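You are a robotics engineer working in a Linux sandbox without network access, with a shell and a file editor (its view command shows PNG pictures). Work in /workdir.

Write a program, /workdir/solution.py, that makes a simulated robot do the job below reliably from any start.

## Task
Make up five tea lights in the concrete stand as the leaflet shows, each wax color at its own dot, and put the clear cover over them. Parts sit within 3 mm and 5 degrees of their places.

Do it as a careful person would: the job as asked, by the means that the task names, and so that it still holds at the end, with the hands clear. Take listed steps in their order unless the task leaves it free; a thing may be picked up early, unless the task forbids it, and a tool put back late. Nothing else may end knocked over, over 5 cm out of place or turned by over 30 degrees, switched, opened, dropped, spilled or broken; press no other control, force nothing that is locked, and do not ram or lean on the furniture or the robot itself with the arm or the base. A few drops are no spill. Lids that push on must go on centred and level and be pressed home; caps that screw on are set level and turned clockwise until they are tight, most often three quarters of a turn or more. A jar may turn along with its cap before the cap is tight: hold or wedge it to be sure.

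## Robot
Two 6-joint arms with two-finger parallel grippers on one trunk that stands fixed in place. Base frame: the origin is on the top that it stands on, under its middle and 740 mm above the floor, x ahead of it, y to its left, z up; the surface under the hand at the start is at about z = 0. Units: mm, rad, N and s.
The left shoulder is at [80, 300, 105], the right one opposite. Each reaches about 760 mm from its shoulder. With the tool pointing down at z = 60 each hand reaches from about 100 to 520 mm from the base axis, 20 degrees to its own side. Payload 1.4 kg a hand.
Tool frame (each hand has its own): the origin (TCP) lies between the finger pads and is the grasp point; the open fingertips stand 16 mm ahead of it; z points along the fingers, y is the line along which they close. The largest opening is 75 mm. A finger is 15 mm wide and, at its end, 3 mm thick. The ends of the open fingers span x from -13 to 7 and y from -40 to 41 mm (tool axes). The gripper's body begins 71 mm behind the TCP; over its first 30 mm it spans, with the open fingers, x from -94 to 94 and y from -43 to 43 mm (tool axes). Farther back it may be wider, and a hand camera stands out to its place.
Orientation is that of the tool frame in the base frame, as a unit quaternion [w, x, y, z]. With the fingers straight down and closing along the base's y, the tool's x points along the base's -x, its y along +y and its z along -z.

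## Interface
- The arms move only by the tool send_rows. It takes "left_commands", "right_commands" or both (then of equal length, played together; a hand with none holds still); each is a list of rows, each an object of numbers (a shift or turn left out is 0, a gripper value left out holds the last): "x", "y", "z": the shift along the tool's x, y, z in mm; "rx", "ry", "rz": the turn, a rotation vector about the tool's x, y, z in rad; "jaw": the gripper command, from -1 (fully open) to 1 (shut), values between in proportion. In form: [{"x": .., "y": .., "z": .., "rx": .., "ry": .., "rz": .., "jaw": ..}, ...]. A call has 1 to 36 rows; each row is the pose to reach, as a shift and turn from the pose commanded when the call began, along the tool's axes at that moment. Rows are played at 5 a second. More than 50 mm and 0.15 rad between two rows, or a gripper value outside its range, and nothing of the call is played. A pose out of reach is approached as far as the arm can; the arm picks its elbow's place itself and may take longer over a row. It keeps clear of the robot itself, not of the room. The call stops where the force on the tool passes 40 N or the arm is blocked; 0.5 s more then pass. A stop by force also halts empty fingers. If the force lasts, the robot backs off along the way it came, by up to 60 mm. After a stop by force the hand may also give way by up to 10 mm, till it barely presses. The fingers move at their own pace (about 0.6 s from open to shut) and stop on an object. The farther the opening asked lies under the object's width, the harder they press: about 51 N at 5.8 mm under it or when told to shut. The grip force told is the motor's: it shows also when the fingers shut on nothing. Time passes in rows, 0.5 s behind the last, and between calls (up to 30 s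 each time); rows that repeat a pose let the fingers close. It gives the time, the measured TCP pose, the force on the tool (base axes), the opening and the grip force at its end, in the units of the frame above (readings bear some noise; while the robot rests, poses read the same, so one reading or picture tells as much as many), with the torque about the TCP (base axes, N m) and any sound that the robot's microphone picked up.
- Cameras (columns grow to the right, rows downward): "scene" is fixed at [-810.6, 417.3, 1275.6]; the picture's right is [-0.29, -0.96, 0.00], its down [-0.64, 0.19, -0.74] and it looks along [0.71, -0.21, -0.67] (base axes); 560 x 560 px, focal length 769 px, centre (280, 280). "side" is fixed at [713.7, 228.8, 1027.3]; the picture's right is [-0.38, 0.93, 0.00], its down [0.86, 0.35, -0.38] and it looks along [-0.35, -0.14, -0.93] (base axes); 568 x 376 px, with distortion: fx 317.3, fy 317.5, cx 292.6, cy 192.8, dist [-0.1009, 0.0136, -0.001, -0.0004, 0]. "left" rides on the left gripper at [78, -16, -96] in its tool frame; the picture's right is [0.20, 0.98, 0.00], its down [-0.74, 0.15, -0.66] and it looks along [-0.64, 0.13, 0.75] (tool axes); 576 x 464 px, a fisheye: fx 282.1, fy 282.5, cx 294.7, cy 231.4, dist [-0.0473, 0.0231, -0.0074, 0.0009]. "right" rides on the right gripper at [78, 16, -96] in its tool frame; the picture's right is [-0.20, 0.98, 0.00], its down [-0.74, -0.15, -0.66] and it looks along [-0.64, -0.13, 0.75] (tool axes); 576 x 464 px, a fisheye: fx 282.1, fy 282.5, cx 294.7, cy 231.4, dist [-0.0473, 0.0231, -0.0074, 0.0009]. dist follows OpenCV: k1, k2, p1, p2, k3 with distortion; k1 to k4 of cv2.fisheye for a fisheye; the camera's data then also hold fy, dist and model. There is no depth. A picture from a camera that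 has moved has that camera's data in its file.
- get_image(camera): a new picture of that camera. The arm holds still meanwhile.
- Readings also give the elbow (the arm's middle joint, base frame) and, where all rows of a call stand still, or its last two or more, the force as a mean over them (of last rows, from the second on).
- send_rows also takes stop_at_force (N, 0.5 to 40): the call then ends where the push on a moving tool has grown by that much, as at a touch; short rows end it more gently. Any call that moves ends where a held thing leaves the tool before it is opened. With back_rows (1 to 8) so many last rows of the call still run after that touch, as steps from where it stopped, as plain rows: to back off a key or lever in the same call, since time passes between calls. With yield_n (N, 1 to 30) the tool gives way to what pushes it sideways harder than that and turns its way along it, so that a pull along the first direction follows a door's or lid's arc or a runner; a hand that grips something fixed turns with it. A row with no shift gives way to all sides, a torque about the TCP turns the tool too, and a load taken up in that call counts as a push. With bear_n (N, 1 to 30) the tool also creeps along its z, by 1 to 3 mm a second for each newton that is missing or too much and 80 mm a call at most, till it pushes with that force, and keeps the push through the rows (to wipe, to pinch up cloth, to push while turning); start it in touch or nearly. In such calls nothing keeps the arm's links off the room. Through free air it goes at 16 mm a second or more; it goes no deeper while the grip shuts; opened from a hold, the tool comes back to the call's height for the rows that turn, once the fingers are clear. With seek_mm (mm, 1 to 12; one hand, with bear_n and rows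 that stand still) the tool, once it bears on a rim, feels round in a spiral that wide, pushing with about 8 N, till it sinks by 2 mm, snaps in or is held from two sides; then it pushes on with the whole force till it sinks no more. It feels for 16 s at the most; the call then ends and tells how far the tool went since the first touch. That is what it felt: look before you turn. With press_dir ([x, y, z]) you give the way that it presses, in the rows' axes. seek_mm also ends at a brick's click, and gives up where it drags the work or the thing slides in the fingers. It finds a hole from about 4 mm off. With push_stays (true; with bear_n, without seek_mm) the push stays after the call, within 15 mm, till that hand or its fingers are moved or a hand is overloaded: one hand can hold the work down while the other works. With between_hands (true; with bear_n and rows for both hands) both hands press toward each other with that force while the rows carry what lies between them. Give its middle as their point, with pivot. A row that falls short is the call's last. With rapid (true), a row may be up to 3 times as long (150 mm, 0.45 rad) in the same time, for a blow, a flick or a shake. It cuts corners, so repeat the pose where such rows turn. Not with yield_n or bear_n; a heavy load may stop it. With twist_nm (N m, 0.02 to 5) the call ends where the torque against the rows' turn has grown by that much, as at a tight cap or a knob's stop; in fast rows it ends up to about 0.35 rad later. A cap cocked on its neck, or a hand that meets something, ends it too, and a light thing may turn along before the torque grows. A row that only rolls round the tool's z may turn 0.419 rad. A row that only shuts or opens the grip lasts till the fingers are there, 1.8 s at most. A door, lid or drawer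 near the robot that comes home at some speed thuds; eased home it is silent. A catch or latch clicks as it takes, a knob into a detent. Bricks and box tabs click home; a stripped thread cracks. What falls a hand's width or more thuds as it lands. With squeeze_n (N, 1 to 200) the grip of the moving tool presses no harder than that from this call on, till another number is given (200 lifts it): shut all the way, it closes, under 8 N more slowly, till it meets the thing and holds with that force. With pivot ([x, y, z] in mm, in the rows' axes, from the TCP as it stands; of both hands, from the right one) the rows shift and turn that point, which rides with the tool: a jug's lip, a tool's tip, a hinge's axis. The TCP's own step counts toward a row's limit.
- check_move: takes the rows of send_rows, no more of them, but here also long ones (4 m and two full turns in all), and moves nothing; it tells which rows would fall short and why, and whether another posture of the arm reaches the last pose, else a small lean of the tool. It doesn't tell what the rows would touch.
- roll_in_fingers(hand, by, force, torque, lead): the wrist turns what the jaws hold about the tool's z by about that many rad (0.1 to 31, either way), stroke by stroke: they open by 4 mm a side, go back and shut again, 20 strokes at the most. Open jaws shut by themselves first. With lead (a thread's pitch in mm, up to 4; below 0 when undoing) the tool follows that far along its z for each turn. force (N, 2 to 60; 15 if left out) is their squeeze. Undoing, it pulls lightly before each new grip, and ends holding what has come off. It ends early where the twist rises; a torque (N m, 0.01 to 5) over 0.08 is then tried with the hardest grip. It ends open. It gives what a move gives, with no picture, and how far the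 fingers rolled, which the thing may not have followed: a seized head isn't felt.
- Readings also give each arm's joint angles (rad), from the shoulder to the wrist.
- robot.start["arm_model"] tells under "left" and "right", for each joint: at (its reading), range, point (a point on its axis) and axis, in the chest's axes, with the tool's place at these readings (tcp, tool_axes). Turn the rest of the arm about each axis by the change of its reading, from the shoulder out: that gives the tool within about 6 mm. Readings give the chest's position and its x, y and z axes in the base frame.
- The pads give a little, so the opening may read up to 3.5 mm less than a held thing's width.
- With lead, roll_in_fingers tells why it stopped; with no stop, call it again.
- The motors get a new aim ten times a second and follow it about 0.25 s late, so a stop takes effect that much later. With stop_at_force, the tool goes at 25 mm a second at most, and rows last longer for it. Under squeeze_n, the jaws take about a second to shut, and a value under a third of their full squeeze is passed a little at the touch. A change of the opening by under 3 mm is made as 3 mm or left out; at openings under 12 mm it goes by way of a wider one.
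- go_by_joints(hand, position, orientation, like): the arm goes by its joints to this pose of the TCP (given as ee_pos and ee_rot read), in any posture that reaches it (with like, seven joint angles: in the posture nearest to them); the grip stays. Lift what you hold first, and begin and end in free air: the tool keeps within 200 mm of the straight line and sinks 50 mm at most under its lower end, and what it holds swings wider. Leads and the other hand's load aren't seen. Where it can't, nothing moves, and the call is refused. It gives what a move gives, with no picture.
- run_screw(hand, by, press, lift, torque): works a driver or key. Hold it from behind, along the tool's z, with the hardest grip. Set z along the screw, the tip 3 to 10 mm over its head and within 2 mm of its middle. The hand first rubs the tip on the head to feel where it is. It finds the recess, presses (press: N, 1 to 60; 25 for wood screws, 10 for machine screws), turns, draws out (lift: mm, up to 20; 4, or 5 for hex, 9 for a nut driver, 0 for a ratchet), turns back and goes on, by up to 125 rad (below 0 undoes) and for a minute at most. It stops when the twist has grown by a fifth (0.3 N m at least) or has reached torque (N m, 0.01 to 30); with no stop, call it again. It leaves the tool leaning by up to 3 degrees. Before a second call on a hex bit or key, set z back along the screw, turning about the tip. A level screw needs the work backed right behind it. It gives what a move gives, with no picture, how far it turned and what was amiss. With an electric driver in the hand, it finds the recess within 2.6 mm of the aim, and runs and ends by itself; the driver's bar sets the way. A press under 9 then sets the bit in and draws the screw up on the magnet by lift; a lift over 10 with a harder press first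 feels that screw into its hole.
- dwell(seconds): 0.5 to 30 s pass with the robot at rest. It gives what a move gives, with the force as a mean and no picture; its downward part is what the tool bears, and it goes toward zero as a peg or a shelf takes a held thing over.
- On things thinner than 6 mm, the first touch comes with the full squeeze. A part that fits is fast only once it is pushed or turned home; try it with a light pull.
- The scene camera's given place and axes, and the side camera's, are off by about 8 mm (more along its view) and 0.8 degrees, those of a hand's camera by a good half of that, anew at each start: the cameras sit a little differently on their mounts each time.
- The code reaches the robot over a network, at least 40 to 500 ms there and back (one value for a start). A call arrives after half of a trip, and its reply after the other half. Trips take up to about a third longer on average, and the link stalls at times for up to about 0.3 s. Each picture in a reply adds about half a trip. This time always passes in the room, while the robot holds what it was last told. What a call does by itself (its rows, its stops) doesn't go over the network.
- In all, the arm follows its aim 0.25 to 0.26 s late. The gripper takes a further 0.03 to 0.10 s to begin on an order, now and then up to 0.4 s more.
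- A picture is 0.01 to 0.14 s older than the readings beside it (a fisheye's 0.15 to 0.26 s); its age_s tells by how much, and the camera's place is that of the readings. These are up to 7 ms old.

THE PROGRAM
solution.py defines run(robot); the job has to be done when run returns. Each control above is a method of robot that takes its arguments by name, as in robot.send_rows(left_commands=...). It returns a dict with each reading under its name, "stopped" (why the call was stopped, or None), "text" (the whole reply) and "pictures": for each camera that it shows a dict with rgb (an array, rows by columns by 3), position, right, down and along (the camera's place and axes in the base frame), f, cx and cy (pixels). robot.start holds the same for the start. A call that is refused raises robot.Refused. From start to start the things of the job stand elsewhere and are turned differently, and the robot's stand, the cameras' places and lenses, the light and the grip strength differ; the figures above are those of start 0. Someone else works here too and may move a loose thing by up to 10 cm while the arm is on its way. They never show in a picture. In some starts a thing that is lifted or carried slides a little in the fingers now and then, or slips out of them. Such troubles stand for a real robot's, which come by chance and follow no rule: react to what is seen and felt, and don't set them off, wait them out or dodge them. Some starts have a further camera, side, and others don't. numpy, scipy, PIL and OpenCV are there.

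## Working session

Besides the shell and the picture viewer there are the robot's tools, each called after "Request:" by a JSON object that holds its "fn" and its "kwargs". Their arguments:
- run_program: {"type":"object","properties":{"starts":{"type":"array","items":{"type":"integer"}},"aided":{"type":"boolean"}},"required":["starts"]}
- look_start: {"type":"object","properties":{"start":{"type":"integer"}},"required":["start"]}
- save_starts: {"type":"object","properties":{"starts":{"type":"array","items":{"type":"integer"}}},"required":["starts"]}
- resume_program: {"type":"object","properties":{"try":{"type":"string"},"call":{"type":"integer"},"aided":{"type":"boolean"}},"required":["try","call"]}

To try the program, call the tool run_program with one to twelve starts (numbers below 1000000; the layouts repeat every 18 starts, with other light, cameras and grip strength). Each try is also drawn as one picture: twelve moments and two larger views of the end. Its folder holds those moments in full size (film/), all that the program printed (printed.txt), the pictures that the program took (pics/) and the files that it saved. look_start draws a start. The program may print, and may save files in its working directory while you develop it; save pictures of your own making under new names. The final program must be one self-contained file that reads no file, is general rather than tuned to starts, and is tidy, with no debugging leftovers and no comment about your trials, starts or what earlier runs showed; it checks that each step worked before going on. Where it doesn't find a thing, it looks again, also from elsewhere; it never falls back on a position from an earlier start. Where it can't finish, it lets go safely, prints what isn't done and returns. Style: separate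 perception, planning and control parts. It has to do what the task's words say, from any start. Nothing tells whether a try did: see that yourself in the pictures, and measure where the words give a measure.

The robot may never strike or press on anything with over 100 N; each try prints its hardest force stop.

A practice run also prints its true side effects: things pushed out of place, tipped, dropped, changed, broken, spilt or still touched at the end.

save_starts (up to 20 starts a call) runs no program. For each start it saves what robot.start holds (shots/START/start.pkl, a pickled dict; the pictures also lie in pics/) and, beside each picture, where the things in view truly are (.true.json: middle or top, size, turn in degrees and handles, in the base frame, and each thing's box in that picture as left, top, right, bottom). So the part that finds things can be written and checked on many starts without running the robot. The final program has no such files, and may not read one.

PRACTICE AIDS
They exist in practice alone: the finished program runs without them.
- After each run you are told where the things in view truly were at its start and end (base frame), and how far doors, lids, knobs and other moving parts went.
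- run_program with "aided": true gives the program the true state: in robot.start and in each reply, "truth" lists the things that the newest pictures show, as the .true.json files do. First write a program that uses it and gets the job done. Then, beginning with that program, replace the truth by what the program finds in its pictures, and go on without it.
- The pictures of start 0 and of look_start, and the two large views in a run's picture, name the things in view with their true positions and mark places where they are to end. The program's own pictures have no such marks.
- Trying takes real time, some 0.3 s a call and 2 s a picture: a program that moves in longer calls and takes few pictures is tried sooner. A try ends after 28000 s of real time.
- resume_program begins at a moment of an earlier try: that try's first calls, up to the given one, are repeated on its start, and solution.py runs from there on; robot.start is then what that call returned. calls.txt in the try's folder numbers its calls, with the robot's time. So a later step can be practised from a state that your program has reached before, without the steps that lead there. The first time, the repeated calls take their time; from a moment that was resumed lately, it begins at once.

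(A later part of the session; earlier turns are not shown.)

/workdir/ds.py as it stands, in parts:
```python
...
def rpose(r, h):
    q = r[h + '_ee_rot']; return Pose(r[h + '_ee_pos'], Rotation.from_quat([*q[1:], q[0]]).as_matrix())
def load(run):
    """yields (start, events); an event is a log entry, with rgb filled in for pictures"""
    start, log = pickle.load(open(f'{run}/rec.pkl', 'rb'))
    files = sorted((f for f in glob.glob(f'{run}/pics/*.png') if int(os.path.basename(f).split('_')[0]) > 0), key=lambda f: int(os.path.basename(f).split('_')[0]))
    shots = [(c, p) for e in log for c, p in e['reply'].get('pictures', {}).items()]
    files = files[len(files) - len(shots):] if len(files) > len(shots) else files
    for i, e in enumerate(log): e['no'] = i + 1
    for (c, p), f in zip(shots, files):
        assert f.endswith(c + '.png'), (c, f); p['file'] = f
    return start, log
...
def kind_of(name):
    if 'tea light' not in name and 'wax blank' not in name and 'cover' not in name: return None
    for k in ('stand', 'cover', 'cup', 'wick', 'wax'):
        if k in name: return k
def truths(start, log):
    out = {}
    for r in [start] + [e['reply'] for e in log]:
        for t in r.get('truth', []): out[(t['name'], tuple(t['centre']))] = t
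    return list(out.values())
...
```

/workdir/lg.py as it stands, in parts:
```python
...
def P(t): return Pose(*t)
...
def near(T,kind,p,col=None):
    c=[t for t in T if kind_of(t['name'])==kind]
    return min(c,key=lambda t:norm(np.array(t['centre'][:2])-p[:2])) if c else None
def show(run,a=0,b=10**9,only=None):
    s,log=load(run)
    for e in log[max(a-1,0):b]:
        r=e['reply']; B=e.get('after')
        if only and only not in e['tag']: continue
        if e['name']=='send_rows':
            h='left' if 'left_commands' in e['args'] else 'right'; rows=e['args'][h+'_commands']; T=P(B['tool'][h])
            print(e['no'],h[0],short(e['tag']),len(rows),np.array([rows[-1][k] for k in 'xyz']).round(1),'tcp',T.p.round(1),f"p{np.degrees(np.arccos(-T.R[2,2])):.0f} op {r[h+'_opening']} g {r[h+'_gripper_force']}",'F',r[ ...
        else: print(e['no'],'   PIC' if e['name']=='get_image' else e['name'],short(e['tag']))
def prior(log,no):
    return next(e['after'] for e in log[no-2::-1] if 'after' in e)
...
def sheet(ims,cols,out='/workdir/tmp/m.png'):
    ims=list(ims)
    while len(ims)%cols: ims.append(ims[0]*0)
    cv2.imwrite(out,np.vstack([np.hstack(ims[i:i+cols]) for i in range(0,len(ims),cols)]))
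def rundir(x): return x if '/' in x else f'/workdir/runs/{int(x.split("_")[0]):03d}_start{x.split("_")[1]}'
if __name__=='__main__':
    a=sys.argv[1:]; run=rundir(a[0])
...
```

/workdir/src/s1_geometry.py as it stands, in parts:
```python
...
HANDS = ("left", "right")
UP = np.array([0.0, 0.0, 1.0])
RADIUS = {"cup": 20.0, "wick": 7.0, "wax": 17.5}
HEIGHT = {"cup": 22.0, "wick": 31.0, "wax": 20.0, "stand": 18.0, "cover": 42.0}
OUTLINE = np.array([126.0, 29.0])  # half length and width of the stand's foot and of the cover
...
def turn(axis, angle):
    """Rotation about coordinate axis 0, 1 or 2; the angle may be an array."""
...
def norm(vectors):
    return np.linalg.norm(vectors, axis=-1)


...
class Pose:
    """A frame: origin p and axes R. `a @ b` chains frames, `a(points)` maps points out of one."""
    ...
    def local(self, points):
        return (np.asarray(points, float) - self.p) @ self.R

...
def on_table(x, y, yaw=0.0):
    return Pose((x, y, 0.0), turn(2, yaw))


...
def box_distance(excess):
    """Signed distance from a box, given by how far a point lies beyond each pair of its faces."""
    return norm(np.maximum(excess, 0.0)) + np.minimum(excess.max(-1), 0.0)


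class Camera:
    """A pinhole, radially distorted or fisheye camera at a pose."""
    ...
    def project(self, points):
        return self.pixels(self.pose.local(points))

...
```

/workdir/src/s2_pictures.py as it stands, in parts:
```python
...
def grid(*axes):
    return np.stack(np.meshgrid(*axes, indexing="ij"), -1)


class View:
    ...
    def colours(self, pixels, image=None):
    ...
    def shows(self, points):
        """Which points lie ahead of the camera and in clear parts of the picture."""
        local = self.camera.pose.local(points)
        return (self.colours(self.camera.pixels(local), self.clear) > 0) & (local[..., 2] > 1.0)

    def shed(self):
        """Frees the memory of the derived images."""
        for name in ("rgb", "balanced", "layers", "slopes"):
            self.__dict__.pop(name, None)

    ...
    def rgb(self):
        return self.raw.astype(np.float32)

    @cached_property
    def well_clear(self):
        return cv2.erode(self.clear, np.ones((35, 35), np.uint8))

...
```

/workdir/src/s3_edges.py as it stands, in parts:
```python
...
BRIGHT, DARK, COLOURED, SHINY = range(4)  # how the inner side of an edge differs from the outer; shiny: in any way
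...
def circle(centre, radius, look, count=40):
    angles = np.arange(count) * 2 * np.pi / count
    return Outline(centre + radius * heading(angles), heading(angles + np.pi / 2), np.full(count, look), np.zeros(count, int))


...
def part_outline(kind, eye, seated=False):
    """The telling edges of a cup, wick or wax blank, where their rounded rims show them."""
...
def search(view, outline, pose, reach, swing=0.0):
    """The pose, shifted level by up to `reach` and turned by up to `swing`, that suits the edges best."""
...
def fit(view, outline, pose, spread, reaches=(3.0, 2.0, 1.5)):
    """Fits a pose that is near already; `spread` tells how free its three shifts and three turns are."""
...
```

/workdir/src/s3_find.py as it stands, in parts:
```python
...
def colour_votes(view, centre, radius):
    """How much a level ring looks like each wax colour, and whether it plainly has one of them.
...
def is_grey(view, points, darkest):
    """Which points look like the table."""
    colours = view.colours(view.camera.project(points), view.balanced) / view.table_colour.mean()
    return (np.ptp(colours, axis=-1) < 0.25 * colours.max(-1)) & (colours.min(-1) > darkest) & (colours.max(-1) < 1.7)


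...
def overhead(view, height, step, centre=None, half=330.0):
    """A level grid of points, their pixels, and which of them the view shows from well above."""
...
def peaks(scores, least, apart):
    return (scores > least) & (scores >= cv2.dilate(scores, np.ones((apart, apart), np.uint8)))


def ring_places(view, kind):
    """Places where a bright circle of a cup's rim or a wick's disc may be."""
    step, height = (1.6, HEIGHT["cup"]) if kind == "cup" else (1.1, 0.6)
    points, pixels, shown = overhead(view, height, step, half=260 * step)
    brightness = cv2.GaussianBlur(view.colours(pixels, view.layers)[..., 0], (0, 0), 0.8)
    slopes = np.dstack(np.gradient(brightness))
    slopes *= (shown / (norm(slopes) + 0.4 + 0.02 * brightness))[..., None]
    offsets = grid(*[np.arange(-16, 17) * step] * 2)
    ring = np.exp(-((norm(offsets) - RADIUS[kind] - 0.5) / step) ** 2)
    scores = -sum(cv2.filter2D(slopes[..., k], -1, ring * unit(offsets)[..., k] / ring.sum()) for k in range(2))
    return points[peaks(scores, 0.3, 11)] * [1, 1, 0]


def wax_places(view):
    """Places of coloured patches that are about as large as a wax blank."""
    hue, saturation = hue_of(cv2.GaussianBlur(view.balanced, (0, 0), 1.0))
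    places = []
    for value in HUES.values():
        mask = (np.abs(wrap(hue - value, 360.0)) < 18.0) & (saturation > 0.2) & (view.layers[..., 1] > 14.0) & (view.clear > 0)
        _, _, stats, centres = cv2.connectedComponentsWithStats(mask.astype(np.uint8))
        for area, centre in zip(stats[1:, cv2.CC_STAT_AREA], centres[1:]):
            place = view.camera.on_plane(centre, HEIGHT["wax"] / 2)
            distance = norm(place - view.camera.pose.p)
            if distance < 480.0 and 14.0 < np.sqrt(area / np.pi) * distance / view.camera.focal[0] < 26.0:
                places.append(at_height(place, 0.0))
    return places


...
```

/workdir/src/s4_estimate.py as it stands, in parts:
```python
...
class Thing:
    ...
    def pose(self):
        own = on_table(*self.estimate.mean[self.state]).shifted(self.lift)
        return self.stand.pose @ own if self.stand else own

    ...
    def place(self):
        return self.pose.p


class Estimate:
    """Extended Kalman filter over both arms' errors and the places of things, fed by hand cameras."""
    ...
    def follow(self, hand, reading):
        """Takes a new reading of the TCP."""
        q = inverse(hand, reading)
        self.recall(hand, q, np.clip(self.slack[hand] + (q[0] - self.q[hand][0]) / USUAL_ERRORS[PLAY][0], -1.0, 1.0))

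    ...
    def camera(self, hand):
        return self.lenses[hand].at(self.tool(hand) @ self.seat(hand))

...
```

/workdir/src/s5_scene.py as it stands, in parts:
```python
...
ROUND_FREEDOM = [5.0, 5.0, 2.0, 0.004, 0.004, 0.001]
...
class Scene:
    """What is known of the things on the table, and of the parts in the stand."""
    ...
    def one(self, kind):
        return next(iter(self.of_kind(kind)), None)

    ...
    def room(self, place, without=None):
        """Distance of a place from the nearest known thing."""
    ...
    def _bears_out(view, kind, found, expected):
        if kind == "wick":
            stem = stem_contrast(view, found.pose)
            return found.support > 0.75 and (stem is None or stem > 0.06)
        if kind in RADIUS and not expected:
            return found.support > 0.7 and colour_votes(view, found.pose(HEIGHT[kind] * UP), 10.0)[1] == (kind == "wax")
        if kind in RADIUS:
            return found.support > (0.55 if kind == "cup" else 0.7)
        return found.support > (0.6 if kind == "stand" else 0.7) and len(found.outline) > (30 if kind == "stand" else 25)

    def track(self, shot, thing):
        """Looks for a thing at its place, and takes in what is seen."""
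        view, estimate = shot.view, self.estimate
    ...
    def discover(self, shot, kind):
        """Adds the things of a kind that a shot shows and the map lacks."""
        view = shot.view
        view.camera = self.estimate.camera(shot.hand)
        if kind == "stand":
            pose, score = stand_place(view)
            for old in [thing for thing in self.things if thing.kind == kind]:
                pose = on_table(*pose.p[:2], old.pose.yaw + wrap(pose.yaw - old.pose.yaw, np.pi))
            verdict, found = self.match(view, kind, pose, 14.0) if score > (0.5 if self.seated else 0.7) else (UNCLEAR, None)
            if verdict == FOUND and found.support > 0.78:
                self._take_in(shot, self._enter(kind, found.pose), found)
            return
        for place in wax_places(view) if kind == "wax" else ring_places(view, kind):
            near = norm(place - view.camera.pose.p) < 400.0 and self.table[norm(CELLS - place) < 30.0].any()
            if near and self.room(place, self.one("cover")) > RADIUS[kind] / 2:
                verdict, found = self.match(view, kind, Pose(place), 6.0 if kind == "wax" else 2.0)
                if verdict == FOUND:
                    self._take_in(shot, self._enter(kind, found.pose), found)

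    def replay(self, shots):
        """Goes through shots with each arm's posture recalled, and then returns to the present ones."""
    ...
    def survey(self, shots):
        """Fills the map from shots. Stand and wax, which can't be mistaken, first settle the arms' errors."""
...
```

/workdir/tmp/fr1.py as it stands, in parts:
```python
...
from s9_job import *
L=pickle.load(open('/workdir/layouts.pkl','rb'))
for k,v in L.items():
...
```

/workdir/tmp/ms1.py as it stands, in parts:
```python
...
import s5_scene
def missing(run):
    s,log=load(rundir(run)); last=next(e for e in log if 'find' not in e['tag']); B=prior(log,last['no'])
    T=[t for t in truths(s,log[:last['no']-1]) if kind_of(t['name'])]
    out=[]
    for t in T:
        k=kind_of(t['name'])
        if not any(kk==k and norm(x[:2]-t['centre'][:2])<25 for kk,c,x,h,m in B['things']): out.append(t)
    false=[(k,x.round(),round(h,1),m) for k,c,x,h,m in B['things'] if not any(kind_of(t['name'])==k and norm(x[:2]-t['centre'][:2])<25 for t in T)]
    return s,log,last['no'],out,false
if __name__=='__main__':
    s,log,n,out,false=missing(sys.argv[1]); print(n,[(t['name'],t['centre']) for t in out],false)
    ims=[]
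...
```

View /workdir/tmp/m.png

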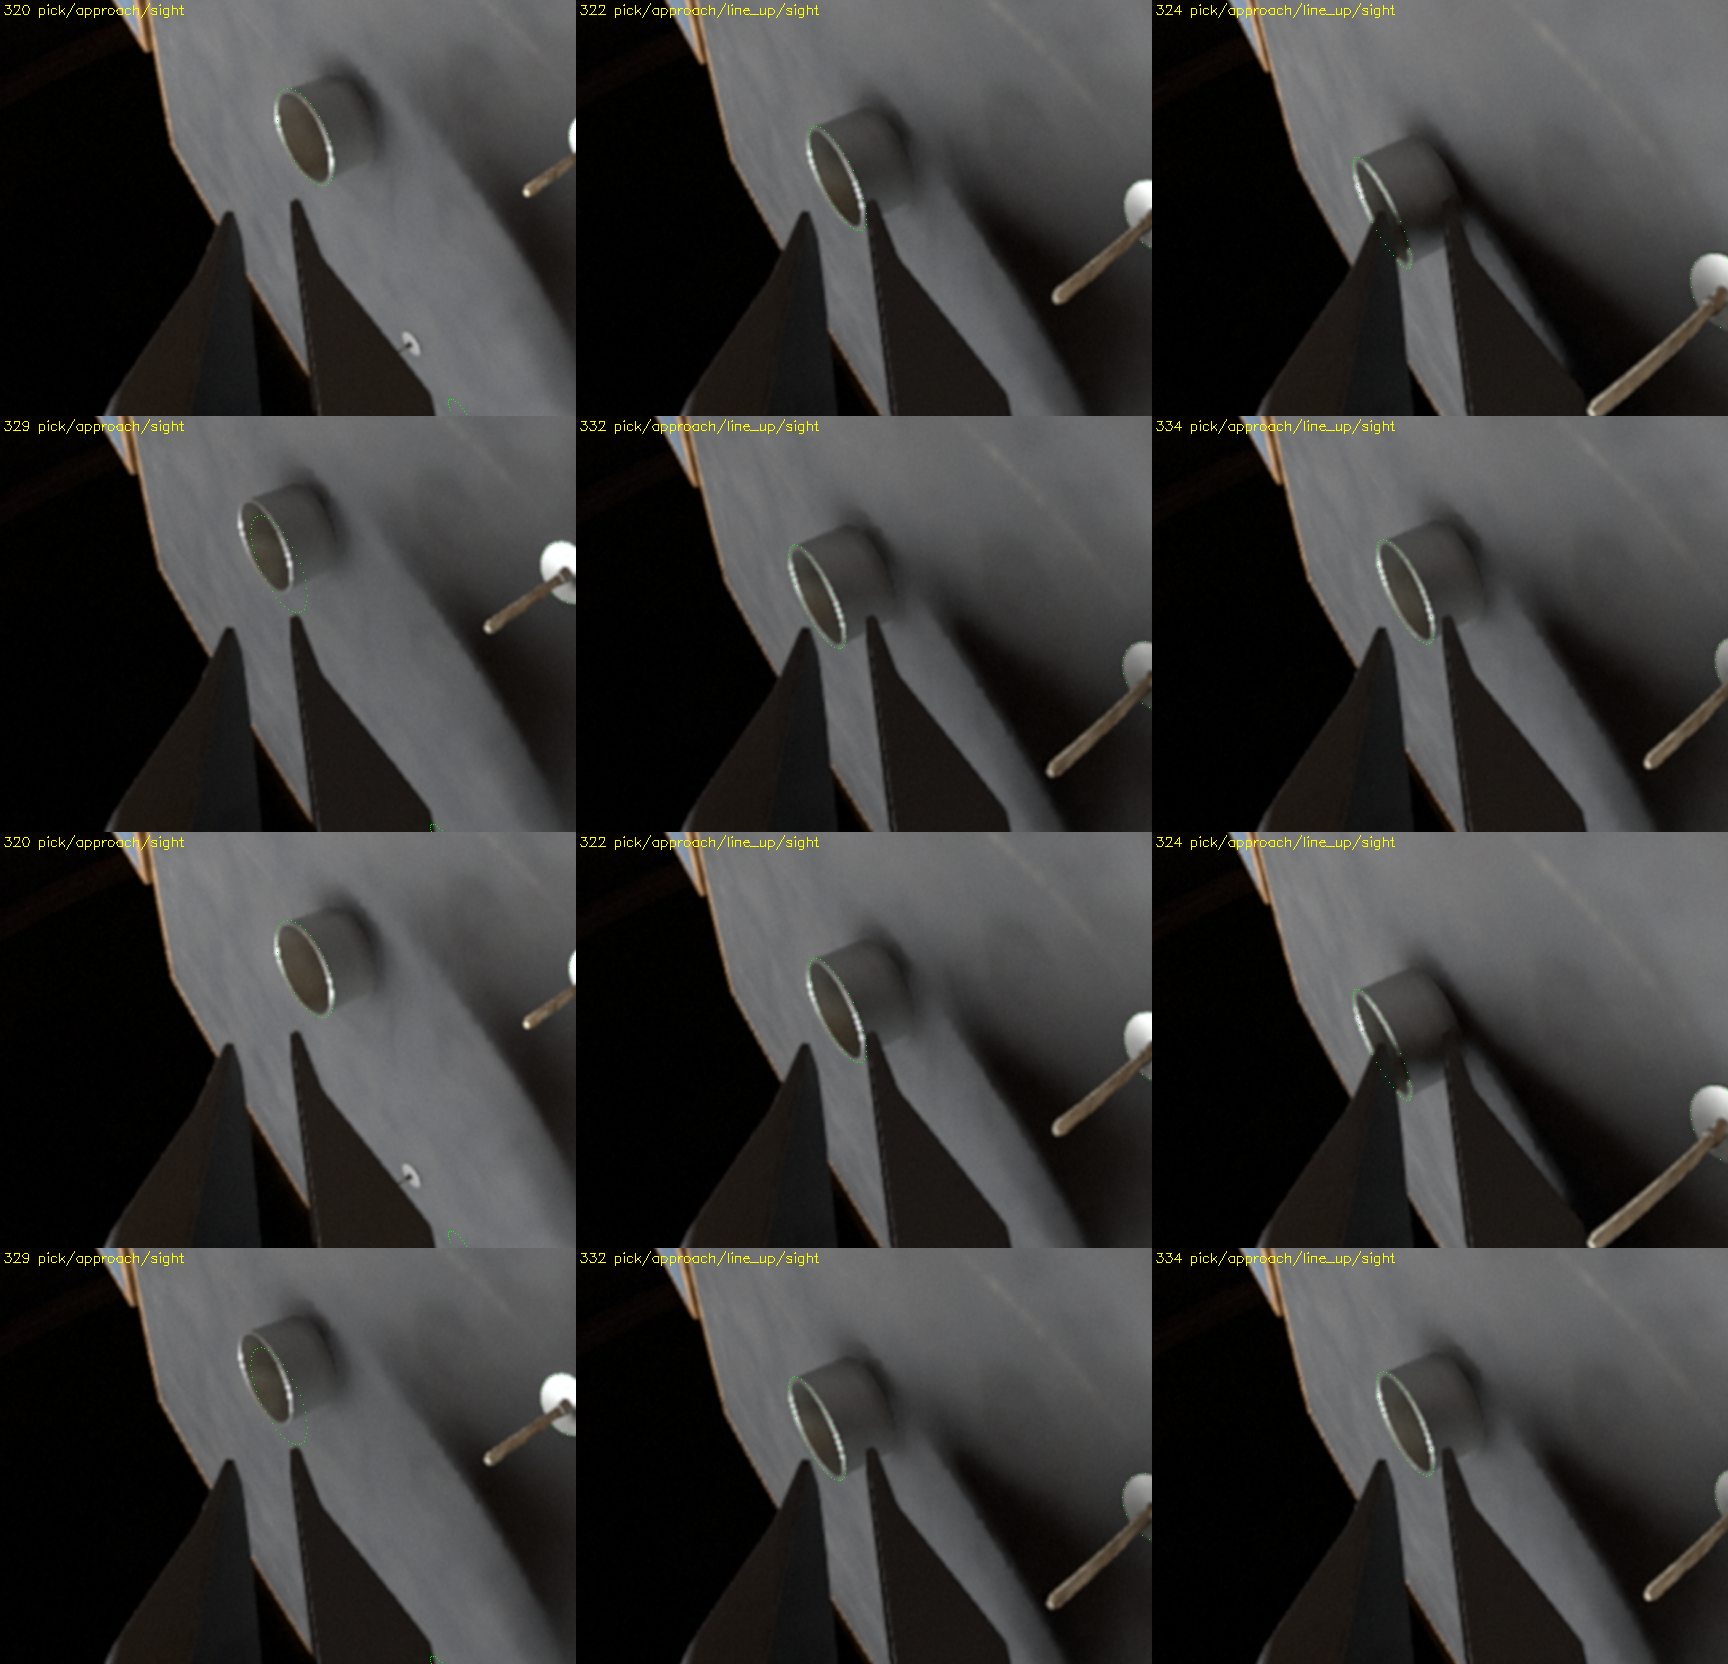

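```bash
cd /workdir && sed -i "s/def missing(run):/def missing(run,upto=None):/; s/last=next(e for e in log if 'find' not in e\['tag'\]);/last=log[upto-1] if upto else next(e for e in log if 'find' not in e['tag']);/; s/missing(sys.argv\[1\])/missing(sys.argv[1],*map(int,sys.argv[2:3]))/" tmp/ms1.py && python3 tmp/ms1.py 16_24 92; cp tmp/m.png tmp/m1.png; python3 tmp/ms1.py 16_36 92; python3 -c "
import cv2,numpy as np
cv2.imwrite('/workdir/tmp/m.png',np.vstack([cv2.imread('/workdir/tmp/m1.png'),cv2.imread('/workdir/tmp/m.png')]))"; python3 -c "
import cv2; print(cv2.imread('/workdir/tmp/m.png').shape)"
```

```text
92 [('tea light cup', [741.0, -58.0, 11.0]), ('tea light cup', [476.0, 129.0, 11.0])] [('cover', array([ 474., -195.,    0.]), np.float64(2.5), 0)]
34 321 0.54 [(array([-13.4, -17.8,  -1.4]), 1.0, np.float64(0.52))]
9 322 0.61 [(array([-17. ,   1.5,  -0.4]), 1.0, np.float64(0.25))]
92 [('tea light cup', [633.0, 84.0, 11.0])] []
15 241 0.81 [(array([ -2.9, -11.2,  -0.3]), 1.0, np.float64(0.2))]
17 275 0.66 []
(600, 1800, 3)
```

View /workdir/tmp/m.png

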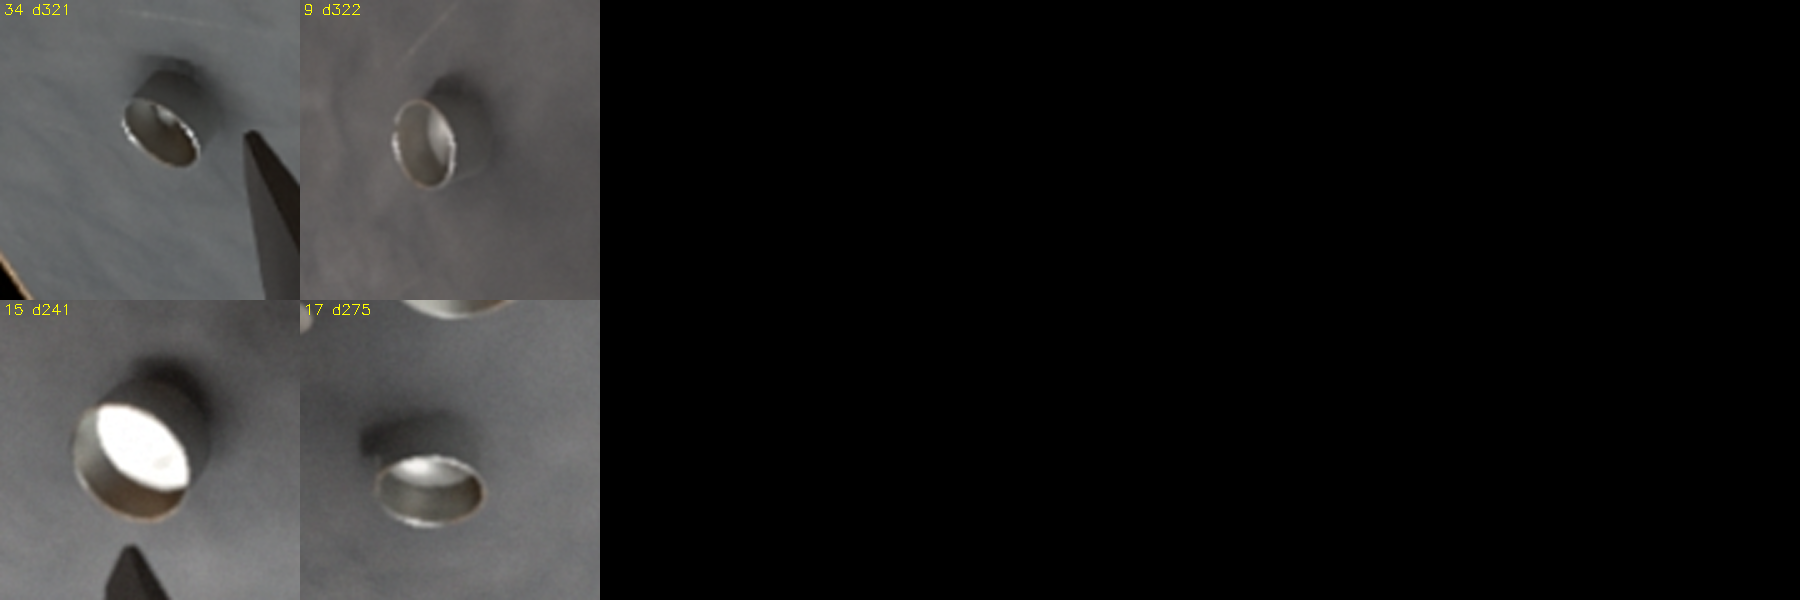

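```bash
cd /workdir && python3 - <<'EOF'
from lg import *
for run in ('16_24','16_36'):
    s,log=load(rundir(run))
    for no in (47,73,97,120,143):
        B=prior(log,no); print(run,no,[(k[:2],x[:2].round().astype(int).tolist(),round(h,1),m) for k,c,x,h,m in B['things'] if k=='cup'])
    print([ (e['no'],next(iter(e['reply']['pictures']))[0],*P(e['after']['cam'][next(iter(e['reply']['pictures']))]).p.round().astype(int).tolist()) for e in log[:47] if e['name']=='get_image'])
EOF
```

```text
16_24 47 [('cu', [551, 120], np.float64(3.9), 0), ('cu', [629, 130], np.float64(2.6), 0), ('cu', [687, -184], np.float64(2.8), 0)]
16_24 73 [('cu', [550, 122], np.float64(6.2), 0), ('cu', [629, 132], np.float64(4.8), 0), ('cu', [688, -183], np.float64(4.0), 0)]
16_24 97 [('cu', [550, 122], np.float64(6.2), 0), ('cu', [629, 132], np.float64(4.8), 0), ('cu', [688, -183], np.float64(4.0), 0)]
16_24 120 [('cu', [550, 122], np.float64(9.3), 0), ('cu', [629, 132], np.float64(6.7), 0), ('cu', [688, -183], np.float64(5.2), 0)]
16_24 143 [('cu', [550, 122], np.float64(9.3), 0), ('cu', [629, 132], np.float64(6.7), 0), ('cu', [688, -183], np.float64(5.2), 0)]
[(3, 'l', -41, 132, 214), (5, 'l', 95, 146, 227), (7, 'l', 160, 231, 229), (9, 'l', 495, 12, 196), (11, 'l', 171, 263, 230), (13, 'l', 452, 166, 200), (15, 'l', 514, 214, 218), (17, 'l', 584, 325, 198), (19, 'l', 567, 433, 190), (21, 'l', 366, 455, 220), (23, 'l', 422, 499, 199), (25, 'l', 83, 464, 226), (27, 'l', 108, 546, 220), (29, 'l', 93, 481, 224), (31, 'l', 40, 438, 226), (34, 'r', 566, -263, 174), (36, 'r', 465, -237, 185), (38, 'r', 163, -199, 217), (40, 'r', 423, -121, 186), (42, 'r', 310, -56, 213), (44, 'r', 212, -232, 213), (46, 'r', 117, -191, 216)]
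16_36 47 [('cu', [778, -54], np.float64(1.5), 0), ('cu', [528, 113], np.float64(4.5), 0), ('cu', [677, -104], np.float64(1.2), 0), ('cu', [478, 201], np.float64(3.1), 0)]
16_36 73 [('cu', [778, -54], np.float64(2.3), 0), ('cu', [528, 113], np.float64(5.6), 0), ('cu', [676, -102], np.float64(2.2), 0), ('cu', [478, 201], np.float64(3.4), 0)]
16_36 97 [('cu', [778, -54], np.float64(2.3), 0), ('cu', [528, 113], np.float64(5.6), 0), ('cu', [676, -102], np.float64(2.2), 0), ('cu', [478, 201], np.float64(3.4), 0)]
16_36 120 [('cu', [779, -54], np.float64(3.5), 0), ('cu', [528, 113], np.float64(7.5), 0), ('cu', [677, -102], np.float64(4.9), 0), ('cu', [478, 201], np.float64(4.6), 0)]
16_36 143 [('cu', [779, -53], np.float64(4.6), 0), ('cu', [528, 114], np.float64(9.6), 0), ('cu', [677, -101], np.float64(7.2), 0), ('cu', [478, 201], np.float64(5.6), 0), ('cu', [628, 95], np.float64(2.9), 0)]
[(3, 'l', -35, 122, 200), (5, 'l', 163, 178, 210), (7, 'l', 102, 187, 217), (9, 'l', 205, 229, 210), (11, 'l', 359, -148, 197), (13, 'l', 257, 129, 207), (15, 'l', 512, 12, 196), (17, 'l', 429, 114, 182), (19, 'l', 231, 209, 212), (21, 'l', 565, 113, 195), (23, 'l', 593, 221, 194), (25, 'l', 495, 363, 195), (27, 'l', 538, 451, 164), (29, 'l', 439, 508, 192), (31, 'l', 337, 527, 211), (33, 'l', 161, 539, 207), (35, 'l', 108, 555, 207), (38, 'r', 425, -295, 228), (40, 'r', 164, -198, 223), (42, 'r', 420, -122, 193), (44, 'r', 213, -231, 218), (46, 'r', 133, -206, 221)]
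```

```bash
cd /workdir && cat > tmp/cd1.py <<'EOF'
"""caches calibrated survey views with truth in the belief frame"""
from lg import *
import os
def build(run):
    s,log=load(run); est=Estimate({h:rpose(s,h) for h in HANDS},{h:Camera(s['pictures'][h]) for h in HANDS}); sc=Scene(s,est); shots=[]; nos=[]
    for e in log[:48]:
        if 'tag' in e and 'survey' not in e['tag'] and '010' not in run: break
        if e['name']=='send_rows':
            for h in HANDS: est.follow(h,rpose(e['reply'],h))
        for h,p in e['reply']['pictures'].items(): shots.append(sc.shot(h,rgb(p),75)); nos.append(e['no'])
    T=[t for t in truths(s,log[:nos[-1]]) if kind_of(t['name'])]
    if not T: return None
    sc.survey(shots); A=[];B=[]
    for th in sc.things:
        t=near(T,th.kind,th.place)
        if t and th.kind in RADIUS and norm(th.place[:2]-t['centre'][:2])<25: A.append(th.place[:2]); B.append(t['centre'][:2])
    A,B=np.array(A),np.array(B); a,b=A-A.mean(0),B-B.mean(0); ang=np.arctan2((b[:,0]*a[:,1]-b[:,1]*a[:,0]).sum(),(a*b).sum())
    f=lambda p:np.r_[turn(2,ang)[:2,:2]@(np.array(p[:2])-B.mean(0))+A.mean(0),0]
    truth=[(kind_of(t['name']),f(t['centre']),np.radians(t['yaw'])+ang) for t in T]
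    views=[]
    for shot,no in zip(sc.replay(shots),nos):
        shot.view.camera=est.camera(shot.hand); views.append((no,shot.view))
    for no,v in views: v.shed(); v.__dict__.pop('well_clear',None)
    return truth,views
if __name__=='__main__':
    os.makedirs('/workdir/tmp/cache',exist_ok=True)
    for run in sorted(glob.glob('/workdir/runs/01[0-9]_start*')+glob.glob('/workdir/runs/0[2-9][0-9]_start*'))[int(sys.argv[1])::2]:
        out='/workdir/tmp/cache/'+os.path.basename(run)+'.pkl'
        if os.path.exists(out) or not os.path.exists(run+'/rec.pkl'): continue
        try: r=build(run)
        except Exception as e: print(run,repr(e)); continue
        if r: pickle.dump(r,open(out,'wb'))
EOF
(OMP_NUM_THREADS=1 python3 tmp/cd1.py 0 & OMP_NUM_THREADS=1 python3 tmp/cd1.py 1; wait); ls tmp/cache | tr '\n' ' '; du -sh tmp/cache; df -h /workdir | tail -1
```

```text
/workdir/runs/012_start9 IndexError('list index out of range')
/workdir/runs/012_start2 IndexError('list index out of range')
010_start0.pkl 010_start11.pkl 010_start16.pkl 010_start17.pkl 010_start22.pkl 010_start3.pkl 010_start31.pkl 010_start5.pkl 011_start13.pkl 011_start2.pkl 011_start3.pkl 011_start9.pkl 013_start13.pkl 013_start16.pkl 013_start2.pkl 013_start3.pkl 013_start5.pkl 013_start9.pkl 014_start0.pkl 014_start11.pkl 014_start12.pkl 014_start3.pkl 015_start18.pkl 015_start29.pkl 016_start24.pkl 016_start36.pkl 016_start47.pkl 600M	tmp/cache
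/dev/vda        252G  4.1G   78G   5% /
```

```bash
cd /workdir && cat > tmp/cd2.py <<'EOF'
from lg import *
import time
def ring2(view, kind, least=0.25):
    step, height = 1.6, HEIGHT["cup"]
    points, pixels, shown = overhead(view, height, step, half=260 * step)
    brightness = cv2.GaussianBlur(view.colours(pixels, view.layers)[..., 0], (0, 0), 0.7)
    rows, cols = np.gradient(brightness)
    slope = (rows + 1j * cols); slope = slope * shown / (np.abs(slope) + 0.4 + 0.02 * brightness)
    offsets = grid(*[np.arange(-16, 17) * step] * 2) @ [1.0, 1.0j]
    ring = np.exp(-((np.abs(offsets) - RADIUS[kind]) / 2.0) ** 2); ring = ring / ring.sum() * np.exp(2j * np.angle(offsets))
    sq = slope**2
    scores = cv2.filter2D(sq.real, -1, ring.real) + cv2.filter2D(sq.imag, -1, ring.imag)
    m = peaks(scores, least, 11)
    return points[m] * [1, 1, 0], scores[m]
def dist_others(truth,p):
    d=[]
    for k,c,y in truth:
        if k=='cover' or k=='cup': continue
        l=on_table(*c[:2],y).local(p)[:2]; d.append(norm(l)-RADIUS[k] if k in RADIUS else box_distance(np.abs(l)-OUTLINE))
    return min(d)
def tryfit(v,q,reach=2.0):
    o=part_outline('cup',Pose(q).local(v.camera.pose.p)); return fit(v,o,search(v,o,Pose(q),reach),ROUND_FREEDOM)
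if __name__=='__main__':
    rows=[]; false=[]
    for f in sorted(glob.glob('/workdir/tmp/cache/*.pkl'))[int(sys.argv[1])::2]:
        truth,views=pickle.load(open(f,'rb')); cups=[c for k,c,y in truth if k=='cup']; name=os.path.basename(f)[:-4]
        for no,v in views:
            eye=v.camera.pose.p; A=ring_places(v,'cup'); Bp,Bs=ring2(v,'cup',0.08)
            for ci,c in enumerate(cups):
                d=norm(eye-c); o=part_outline('cup',eye-c)
                if d<400 and eye[2]>.4*d and v.shows(o.points+c).mean()>.7:
                    a=[q for q in A if norm(q-c)<5]; b=[(s,q) for q,s in zip(Bp,Bs) if norm(q-c)<5]
                    fa=tryfit(v,a[0]).support if a else 0; fb=tryfit(v,b[0][1]).support if b else 0
                    rows.append((name,ci,no,d,eye[2]/d,fa,b[0][0] if b else 0,fb,tryfit(v,c,3.).support))
            for q,s in zip(Bp,Bs):
                if norm(q-eye)<400 and eye[2]>.4*norm(q-eye) and min(norm(q-c) for c in cups)>30 and dist_others(truth,q)>10:
                    r=tryfit(v,q)
                    if r.seen>.55: false.append((name,no,s,r.support,*q[:2]))
            v.shed()
    pickle.dump((rows,false),open(f'/workdir/tmp/cd2_{sys.argv[1]}.pkl','wb'))
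EOF
cat > tmp/cd3.py <<'EOF'
from ds import *
rows=[];false=[]
for k in (0,1):
    a,b=pickle.load(open(f'/workdir/tmp/cd2_{k}.pkl','rb')); rows+=a; false+=b
R=np.array([r[3:] for r in rows]); F=np.array([f[2:] for f in false])
print(len(R),'old found',(R[:,2]>.7).mean().round(2),'fit at truth',(R[:,5]>.7).mean().round(2))
print('score pct',np.percentile(R[:,3],[2,5,10,25,50,75]).round(2))
for t in (.08,.12,.15,.2,.25):
  for s in (.6,.7,.8):
    ok=(R[:,3]>t)&(R[:,4]>s); per={}
    for r,o in zip(rows,ok): per[r[:2]]=per.get(r[:2],0)+o
    print(t,s,'found',ok.mean().round(2),'cups never',sum(v==0 for v in per.values()),'once',sum(v==1 for v in per.values()),'false',((F[:,0]>t)&(F[:,1]>s)).sum(),'cands',(F[:,0]>t).sum())
per={}
for r in rows: per[r[:2]]=per.get(r[:2],0)+(r[5]>.7)
print('old never',[k for k,v in per.items() if v==0],len(per))
print([ (f[0],f[1],*np.round(f[2:],2).tolist()) for f in false if f[2]>.15 and f[3]>.7][:20])
EOF
time (OMP_NUM_THREADS=1 python3 tmp/cd2.py 0 & OMP_NUM_THREADS=1 python3 tmp/cd2.py 1; wait); python3 tmp/cd3.py
```

```text
414 old found 0.73 fit at truth 0.84
score pct [0.   0.   0.39 0.46 0.51 0.56]
0.08 0.6 found 0.9 cups never 5 once 17 false 153 cands 25345
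0.08 0.7 found 0.81 cups never 8 once 21 false 29 cands 25345
0.08 0.8 found 0.65 cups never 17 once 38 false 4 cands 25345
0.12 0.6 found 0.9 cups never 5 once 17 false 139 cands 10599
0.12 0.7 found 0.81 cups never 8 once 21 false 28 cands 10599
0.12 0.8 found 0.65 cups never 17 once 38 false 4 cands 10599
0.15 0.6 found 0.9 cups never 5 once 17 false 127 cands 4520
0.15 0.7 found 0.81 cups never 8 once 21 false 26 cands 4520
0.15 0.8 found 0.65 cups never 17 once 38 false 4 cands 4520
0.2 0.6 found 0.9 cups never 5 once 17 false 107 cands 1905
0.2 0.7 found 0.81 cups never 8 once 21 false 24 cands 1905
0.2 0.8 found 0.65 cups never 17 once 38 false 4 cands 1905
0.25 0.6 found 0.9 cups never 5 once 17 false 81 cands 786
0.25 0.7 found 0.81 cups never 8 once 21 false 21 cands 786
0.25 0.8 found 0.65 cups never 17 once 38 false 4 cands 786
old never [('016_start24', 3), ('016_start47', 3), ('010_start3', 1), ('014_start11', 2), ('014_start11', 3), ('015_start29', 2), ('015_start29', 3), ('016_start36', 4), ('016_start36', 3)] 131
[('010_start0', 5, 0.28, 0.75, 493.11, 121.95), ('010_start0', 9, 0.4, 0.82, 497.2, 109.61), ('010_start16', 21, 0.22, 0.78, 663.93, 488.23), ('010_start31', 11, 0.29, 0.75, 327.79, 435.33), ('011_start13', 17, 0.2, 0.75, 651.08, 683.84), ('013_start2', 9, 0.36, 0.82, 409.74, 465.97), ('013_start5', 3, 0.26, 0.72, 359.07, 368.03), ('013_start5', 11, 0.21, 0.72, 861.25, 278.6), ('013_start5', 36, 0.52, 0.9, 283.92, 76.61), ('013_start5', 36, 0.5, 0.98, 315.92, 110.21), ('014_start0', 17, 0.27, 0.75, 86.86, 283.75), ('015_start18', 3, 0.42, 0.75, 444.86, 202.19), ('015_start18', 30, 0.4, 0.72, 609.92, 56.84), ('015_start18', 30, 0.39, 0.72, 742.72, -75.96), ('016_start24', 38, 0.31, 0.71, 347.07, 40.99), ('010_start3', 27, 0.26, 0.72, 82.03, -265.98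), ('010_start5', 7, 0.39, 0.75, 322.78, 323.47), ('011_start2', 9, 0.31, 0.76, 415.03, 471.28), ('011_start9', 7, 0.31, 0.75, 541.1, 290.95), ('013_start16', 17, 0.18, 0.75, 676.25, 572.76)]
real	2m12.837s
user	3m51.706s
sys	0m4.382s
```

```bash
cd /workdir && cat > tmp/cd4.py <<'EOF'
from lg import *
rows=[];false=[]
for k in (0,1):
    a,b=pickle.load(open(f'/workdir/tmp/cd2_{k}.pkl','rb')); rows+=a; false+=b
R=np.array([r[3:] for r in rows]); F=np.array([f[2:] for f in false])
for t in (.3,.35,.4):
  for s in (.4,.5,.6):
    ok=(R[:,3]>t)&(R[:,4]>s); per={}
    for r,o in zip(rows,ok): per[r[:2]]=per.get(r[:2],0)+o
    print(t,s,'found',ok.mean().round(2),'never',sum(v==0 for v in per.values()),'false',((F[:,0]>t)&(F[:,1]>s)).sum(),end=' | ')
  print()
C={}
def crop(name,no,p,txt):
    if name not in C: C.clear(); C[name]=pickle.load(open(f'/workdir/tmp/cache/{name}.pkl','rb'))
    v=dict(C[name][1])[no]; p=C[name][0] and (np.r_[p,0] if not np.isscalar(p) else [c for k,c,y in C[name][0] if k=='cup'][p])
    px=v.camera.project(p+22*UP); x,y=px.astype(int); im=cv2.copyMakeBorder(v.raw[...,::-1],90,90,90,90,0)[y+45:y+135,x+45:x+135]
    im=cv2.resize(im,None,fx=2,fy=2,interpolation=cv2.INTER_CUBIC)
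    for q in v.camera.project(circle(p+21.5*UP,20.5,0,12).points): cv2.circle(im,tuple(((q-[x-45,y-45]+.5)*2).astype(int)),1,(0,255,0),-1)
    cv2.putText(im,txt,(2,11),0,.4,(0,255,255)); return im
ims=[crop(f[0],f[1],f[4:6],f'F {f[0][1:3]}_{f[0][9:]}#{f[1]} {f[2]:.2f} {f[3]:.2f}') for f in sorted(false) if f[2]>.35 and f[3]>.5][:30]
ims+=[crop(r[0],r[2],r[1],f'T {r[0][1:3]}_{r[0][9:]}#{r[2]} {r[6]:.2f} {r[7]:.2f}') for r in sorted(rows) if r[6]<.35 or r[7]<.5][:30]
sheet(ims,10)
EOF
python3 tmp/cd4.py
```

```text
0.3 0.4 found 0.93 never 5 false 205 | 0.3 0.5 found 0.92 never 5 false 127 | 0.3 0.6 found 0.9 never 5 false 61 | 
0.35 0.4 found 0.93 never 5 false 101 | 0.35 0.5 found 0.92 never 5 false 75 | 0.35 0.6 found 0.9 never 5 false 39 | 
0.4 0.4 found 0.89 never 5 false 60 | 0.4 0.5 found 0.88 never 5 false 46 | 0.4 0.6 found 0.86 never 5 false 26 | 
```

View /workdir/tmp/m.png

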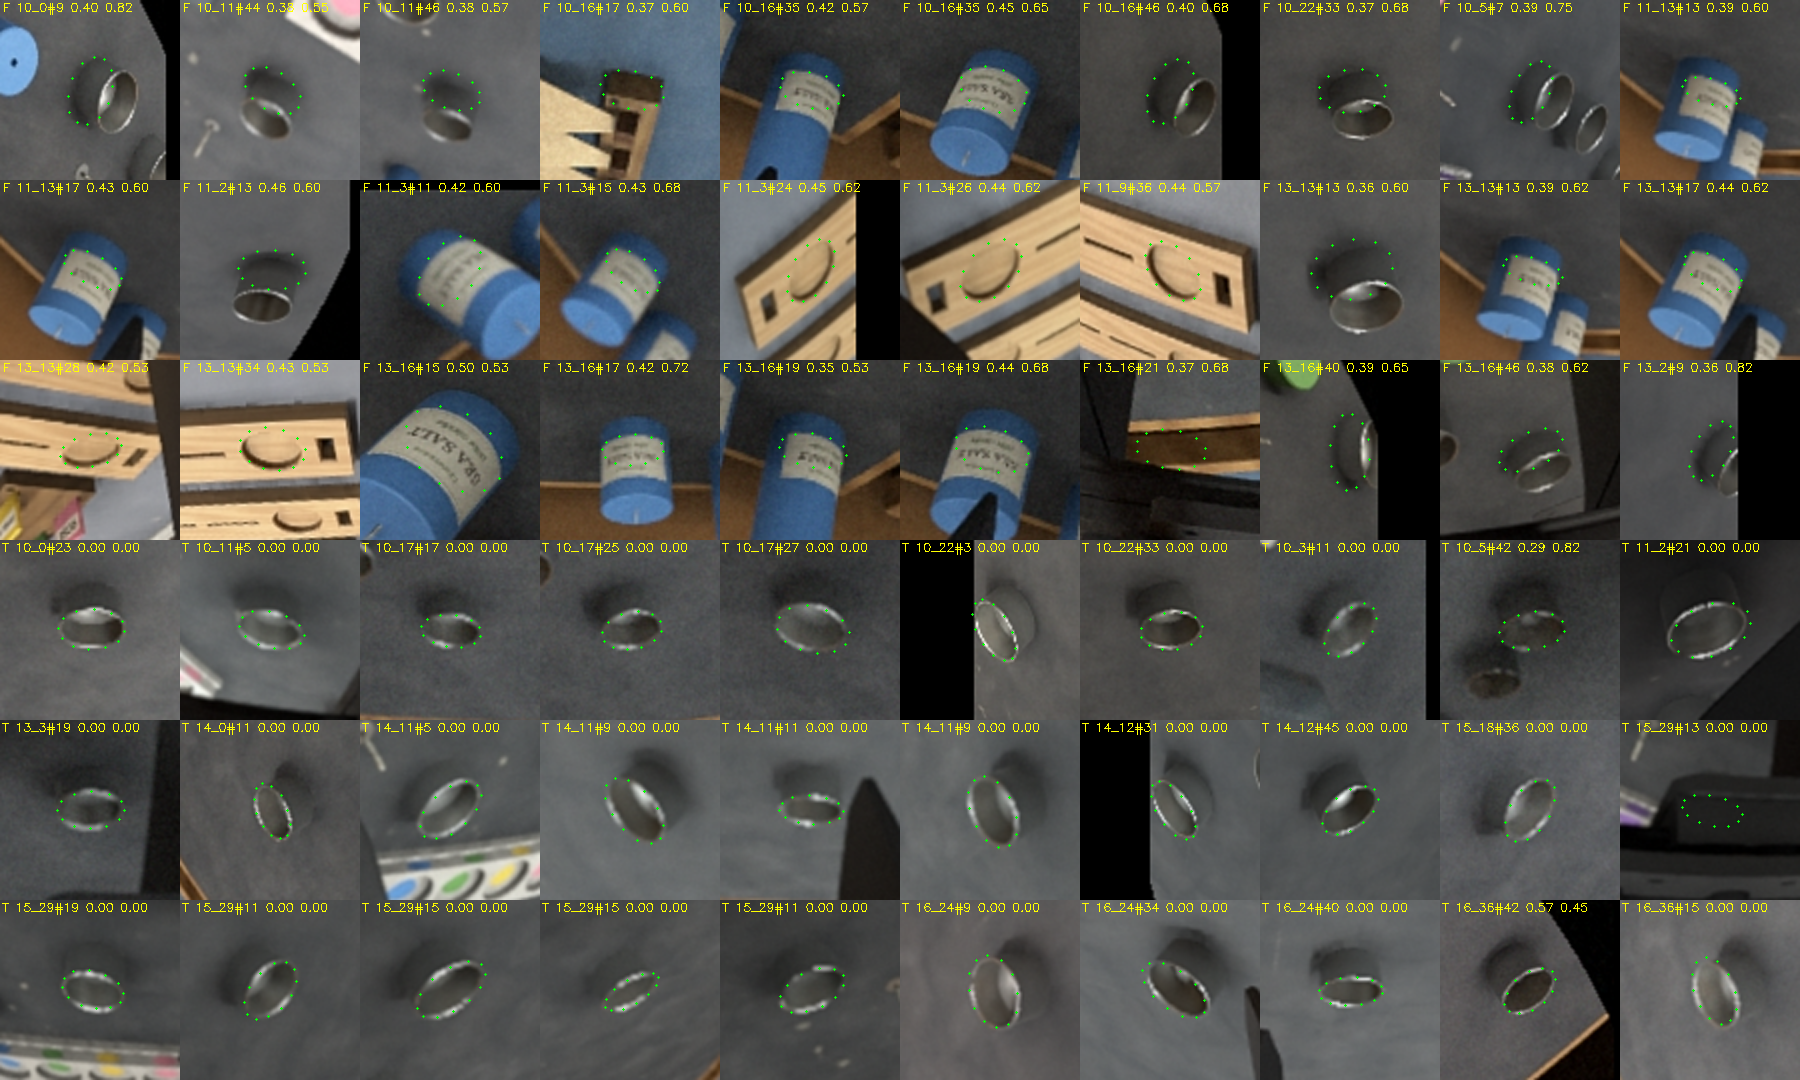

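```bash
cd /workdir && python3 - <<'EOF'
p='src/s3_find.py'; s=open(p).read()
a=s.index('def ring_places'); b=s.index('def wax_places')
s=s[:a]+'''def ring_places(view, kind):
    """Places, the likeliest first, where a cup's shiny rim or a wick's bright disc may be.

    Slopes are complex numbers here; squaring them makes rising and falling edges count alike.
    """
    step, height, power, width = (1.6, HEIGHT["cup"], 2, 2.0) if kind == "cup" else (1.1, 0.6, 1, 1.1)
    points, pixels, shown = overhead(view, height, step, half=260 * step)
    brightness = cv2.GaussianBlur(view.colours(pixels, view.layers)[..., 0], (0, 0), 0.75)
    slopes = np.dstack(np.gradient(brightness)) @ np.array([1.0, 1.0j], np.complex64)
    slopes = (-slopes * shown / (np.abs(slopes) + 0.4 + 0.02 * brightness)) ** power
    offsets = grid(*[np.arange(-16, 17) * step] * 2) @ [1.0, 1.0j]
    ring = np.exp(-((np.abs(offsets) - RADIUS[kind] - 0.3) / width) ** 2)
    ring = ring / ring.sum() * np.exp(1.0j * power * np.angle(offsets))
    scores = cv2.filter2D(slopes.real, -1, ring.real) + cv2.filter2D(slopes.imag, -1, ring.imag)
    best = peaks(scores, 0.34 if kind == "cup" else 0.3, 11)
    return points[best][np.argsort(-scores[best])] * [1, 1, 0]


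'''+s[b:]
open(p,'w').write(s)
p='src/s5_scene.py'; s=open(p).read()
s=s.replace('''        if kind in RADIUS and not expected:
            return found.support > 0.7 and colour_votes(view, found.pose(HEIGHT[kind] * UP), 10.0)[1] == (kind == "wax")
        if kind in RADIUS:
            return found.support > (0.55 if kind == "cup" else 0.7)
''','''        if kind in RADIUS and not expected:
            top = found.pose(HEIGHT[kind] * UP)
            around = circle(top, RADIUS[kind] + 8.0, BRIGHT, 16).points
            if colour_votes(view, top, 10.0)[1] != (kind == "wax") or is_grey(view, around, 0.3).mean() < 0.4 * (kind == "cup"):
                return False
        if kind in RADIUS:
            return found.support > (0.55 if kind == "cup" else 0.7)
''')
s=s.replace('''self.room(place, self.one("cover")) > RADIUS[kind] / 2:''','''self.room(place, self.one("cover")) > RADIUS[kind] - 5.0:''')
open(p,'w').write(s)
EOF
cat > tmp/sv1.py <<'EOF'
"""replays first surveys and reports what is missing or false"""
from lg import *
def replay(run):
    s,log=load(run); est=Estimate({h:rpose(s,h) for h in HANDS},{h:Camera(s['pictures'][h]) for h in HANDS}); sc=Scene(s,est); shots=[]; nos=[]
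    for e in log[:50]:
        if ('tag' in e and 'survey' not in e['tag'] and '010' not in run) or len(shots)==22: break
        if e['name']=='send_rows':
            for h in HANDS: est.follow(h,rpose(e['reply'],h))
        for h,p in e['reply']['pictures'].items(): shots.append(sc.shot(h,rgb(p),75)); nos.append(e['no'])
    return s,log,sc,shots,nos
if __name__=='__main__':
  L=pickle.load(open('/workdir/layouts.pkl','rb'))
  runs=[r for r in sorted(glob.glob('/workdir/runs/0[1-9][0-9]_start*')) if '012_' not in r and os.path.exists(r+'/rec.pkl')]
  if len(sys.argv)>2: runs=[r for r in runs if any(os.path.basename(r).startswith(a) for a in sys.argv[2:])]
  for run in runs[int(sys.argv[1])::2]:
    s,log,sc,shots,nos=replay(run); sc.survey(shots)
    T=[(t[0],np.array(t[2:4])) for t in L[int(run.split('start')[1])%18]['things'] if t[0]]
    miss=[(k,p.tolist()) for k,p in T if not any(t.kind==k and norm(t.place[:2]-p)<25 for t in sc.things)]
    false=[(t.kind,t.place[:2].round().tolist(),round(float(t.hits),1)) for t in sc.things if not any(t.kind==k and norm(t.place[:2]-p)<25 for k,p in T)]
    print(os.path.basename(run),len(shots),*(['MISS',miss] if miss else []),*(['FALSE',false] if false else []),end=' ;',flush=True)
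EOF
time (OMP_NUM_THREADS=1 python3 tmp/sv1.py 0 > tmp/a0.txt & OMP_NUM_THREADS=1 python3 tmp/sv1.py 1 > tmp/a1.txt; wait); cat tmp/a0.txt tmp/a1.txt
```

```text
010_start0 22 MISS [('cup', [781.0, -65.0]), ('cup', [679.0, -112.0]), ('wick', [657.0, -168.0])] ;010_start16 22 FALSE [('cover', [444.0, 80.0], 2.5)] ;010_start22 22 ;010_start31 22 ;011_start13 22 ;011_start3 22 ;013_start13 22 ;013_start2 19 ;013_start5 19 MISS [('cup', [491.0, 445.0]), ('wick', [167.0, 3.0]), ('wax', [243.0, -91.0]), ('wax', [209.0, -33.0]), ('wax', [151.0, 50.0]), ('cover', [360.0, 86.0]), ('wick', [111.0, -17.0])] FALSE [('wax', [275.0, -99.0], 5.0), ('wax', [242.0, -40.0], 3.8), ('wax', [185.0, 46.0], 2.7), ('cup', [486.0, 419.0], 0.6), ('wick', [201.0, -2.0], 2.3), ('wick', [144.0, -21.0], 3.2), ('cover', [338.0, 125.0], 0.6)] ;014_start0 22 ;014_start12 22 FALSE [('cover', [467.0, 114.0], 0.8)] ;015_start18 22 ;016_start24 22 FALSE [('cover', [456.0, -197.0], 1.4)] ;016_start47 22 ;010_start11 22 MISS [('cup', [766.0, -20.0]), ('wick', [693.0, -103.0])] ;010_start17 19 MISS [('wick', [13.0, 153.0])] ;010_start3 22 ;010_start5 20 ;011_start2 22 ;011_start9 22 MISS [('cup', [403.0, 312.0]), ('wax', [80.0, -83.0])] ;013_start16 22 FALSE [('cover', [448.0, 81.0], 1.5)] ;013_start3 22 ;013_start9 21 ;014_start11 22 ;014_start3 22 ;015_start29 22 ;016_start36 22 ;
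real	3m28.115s
user	6m18.607s
sys	0m4.011s
```

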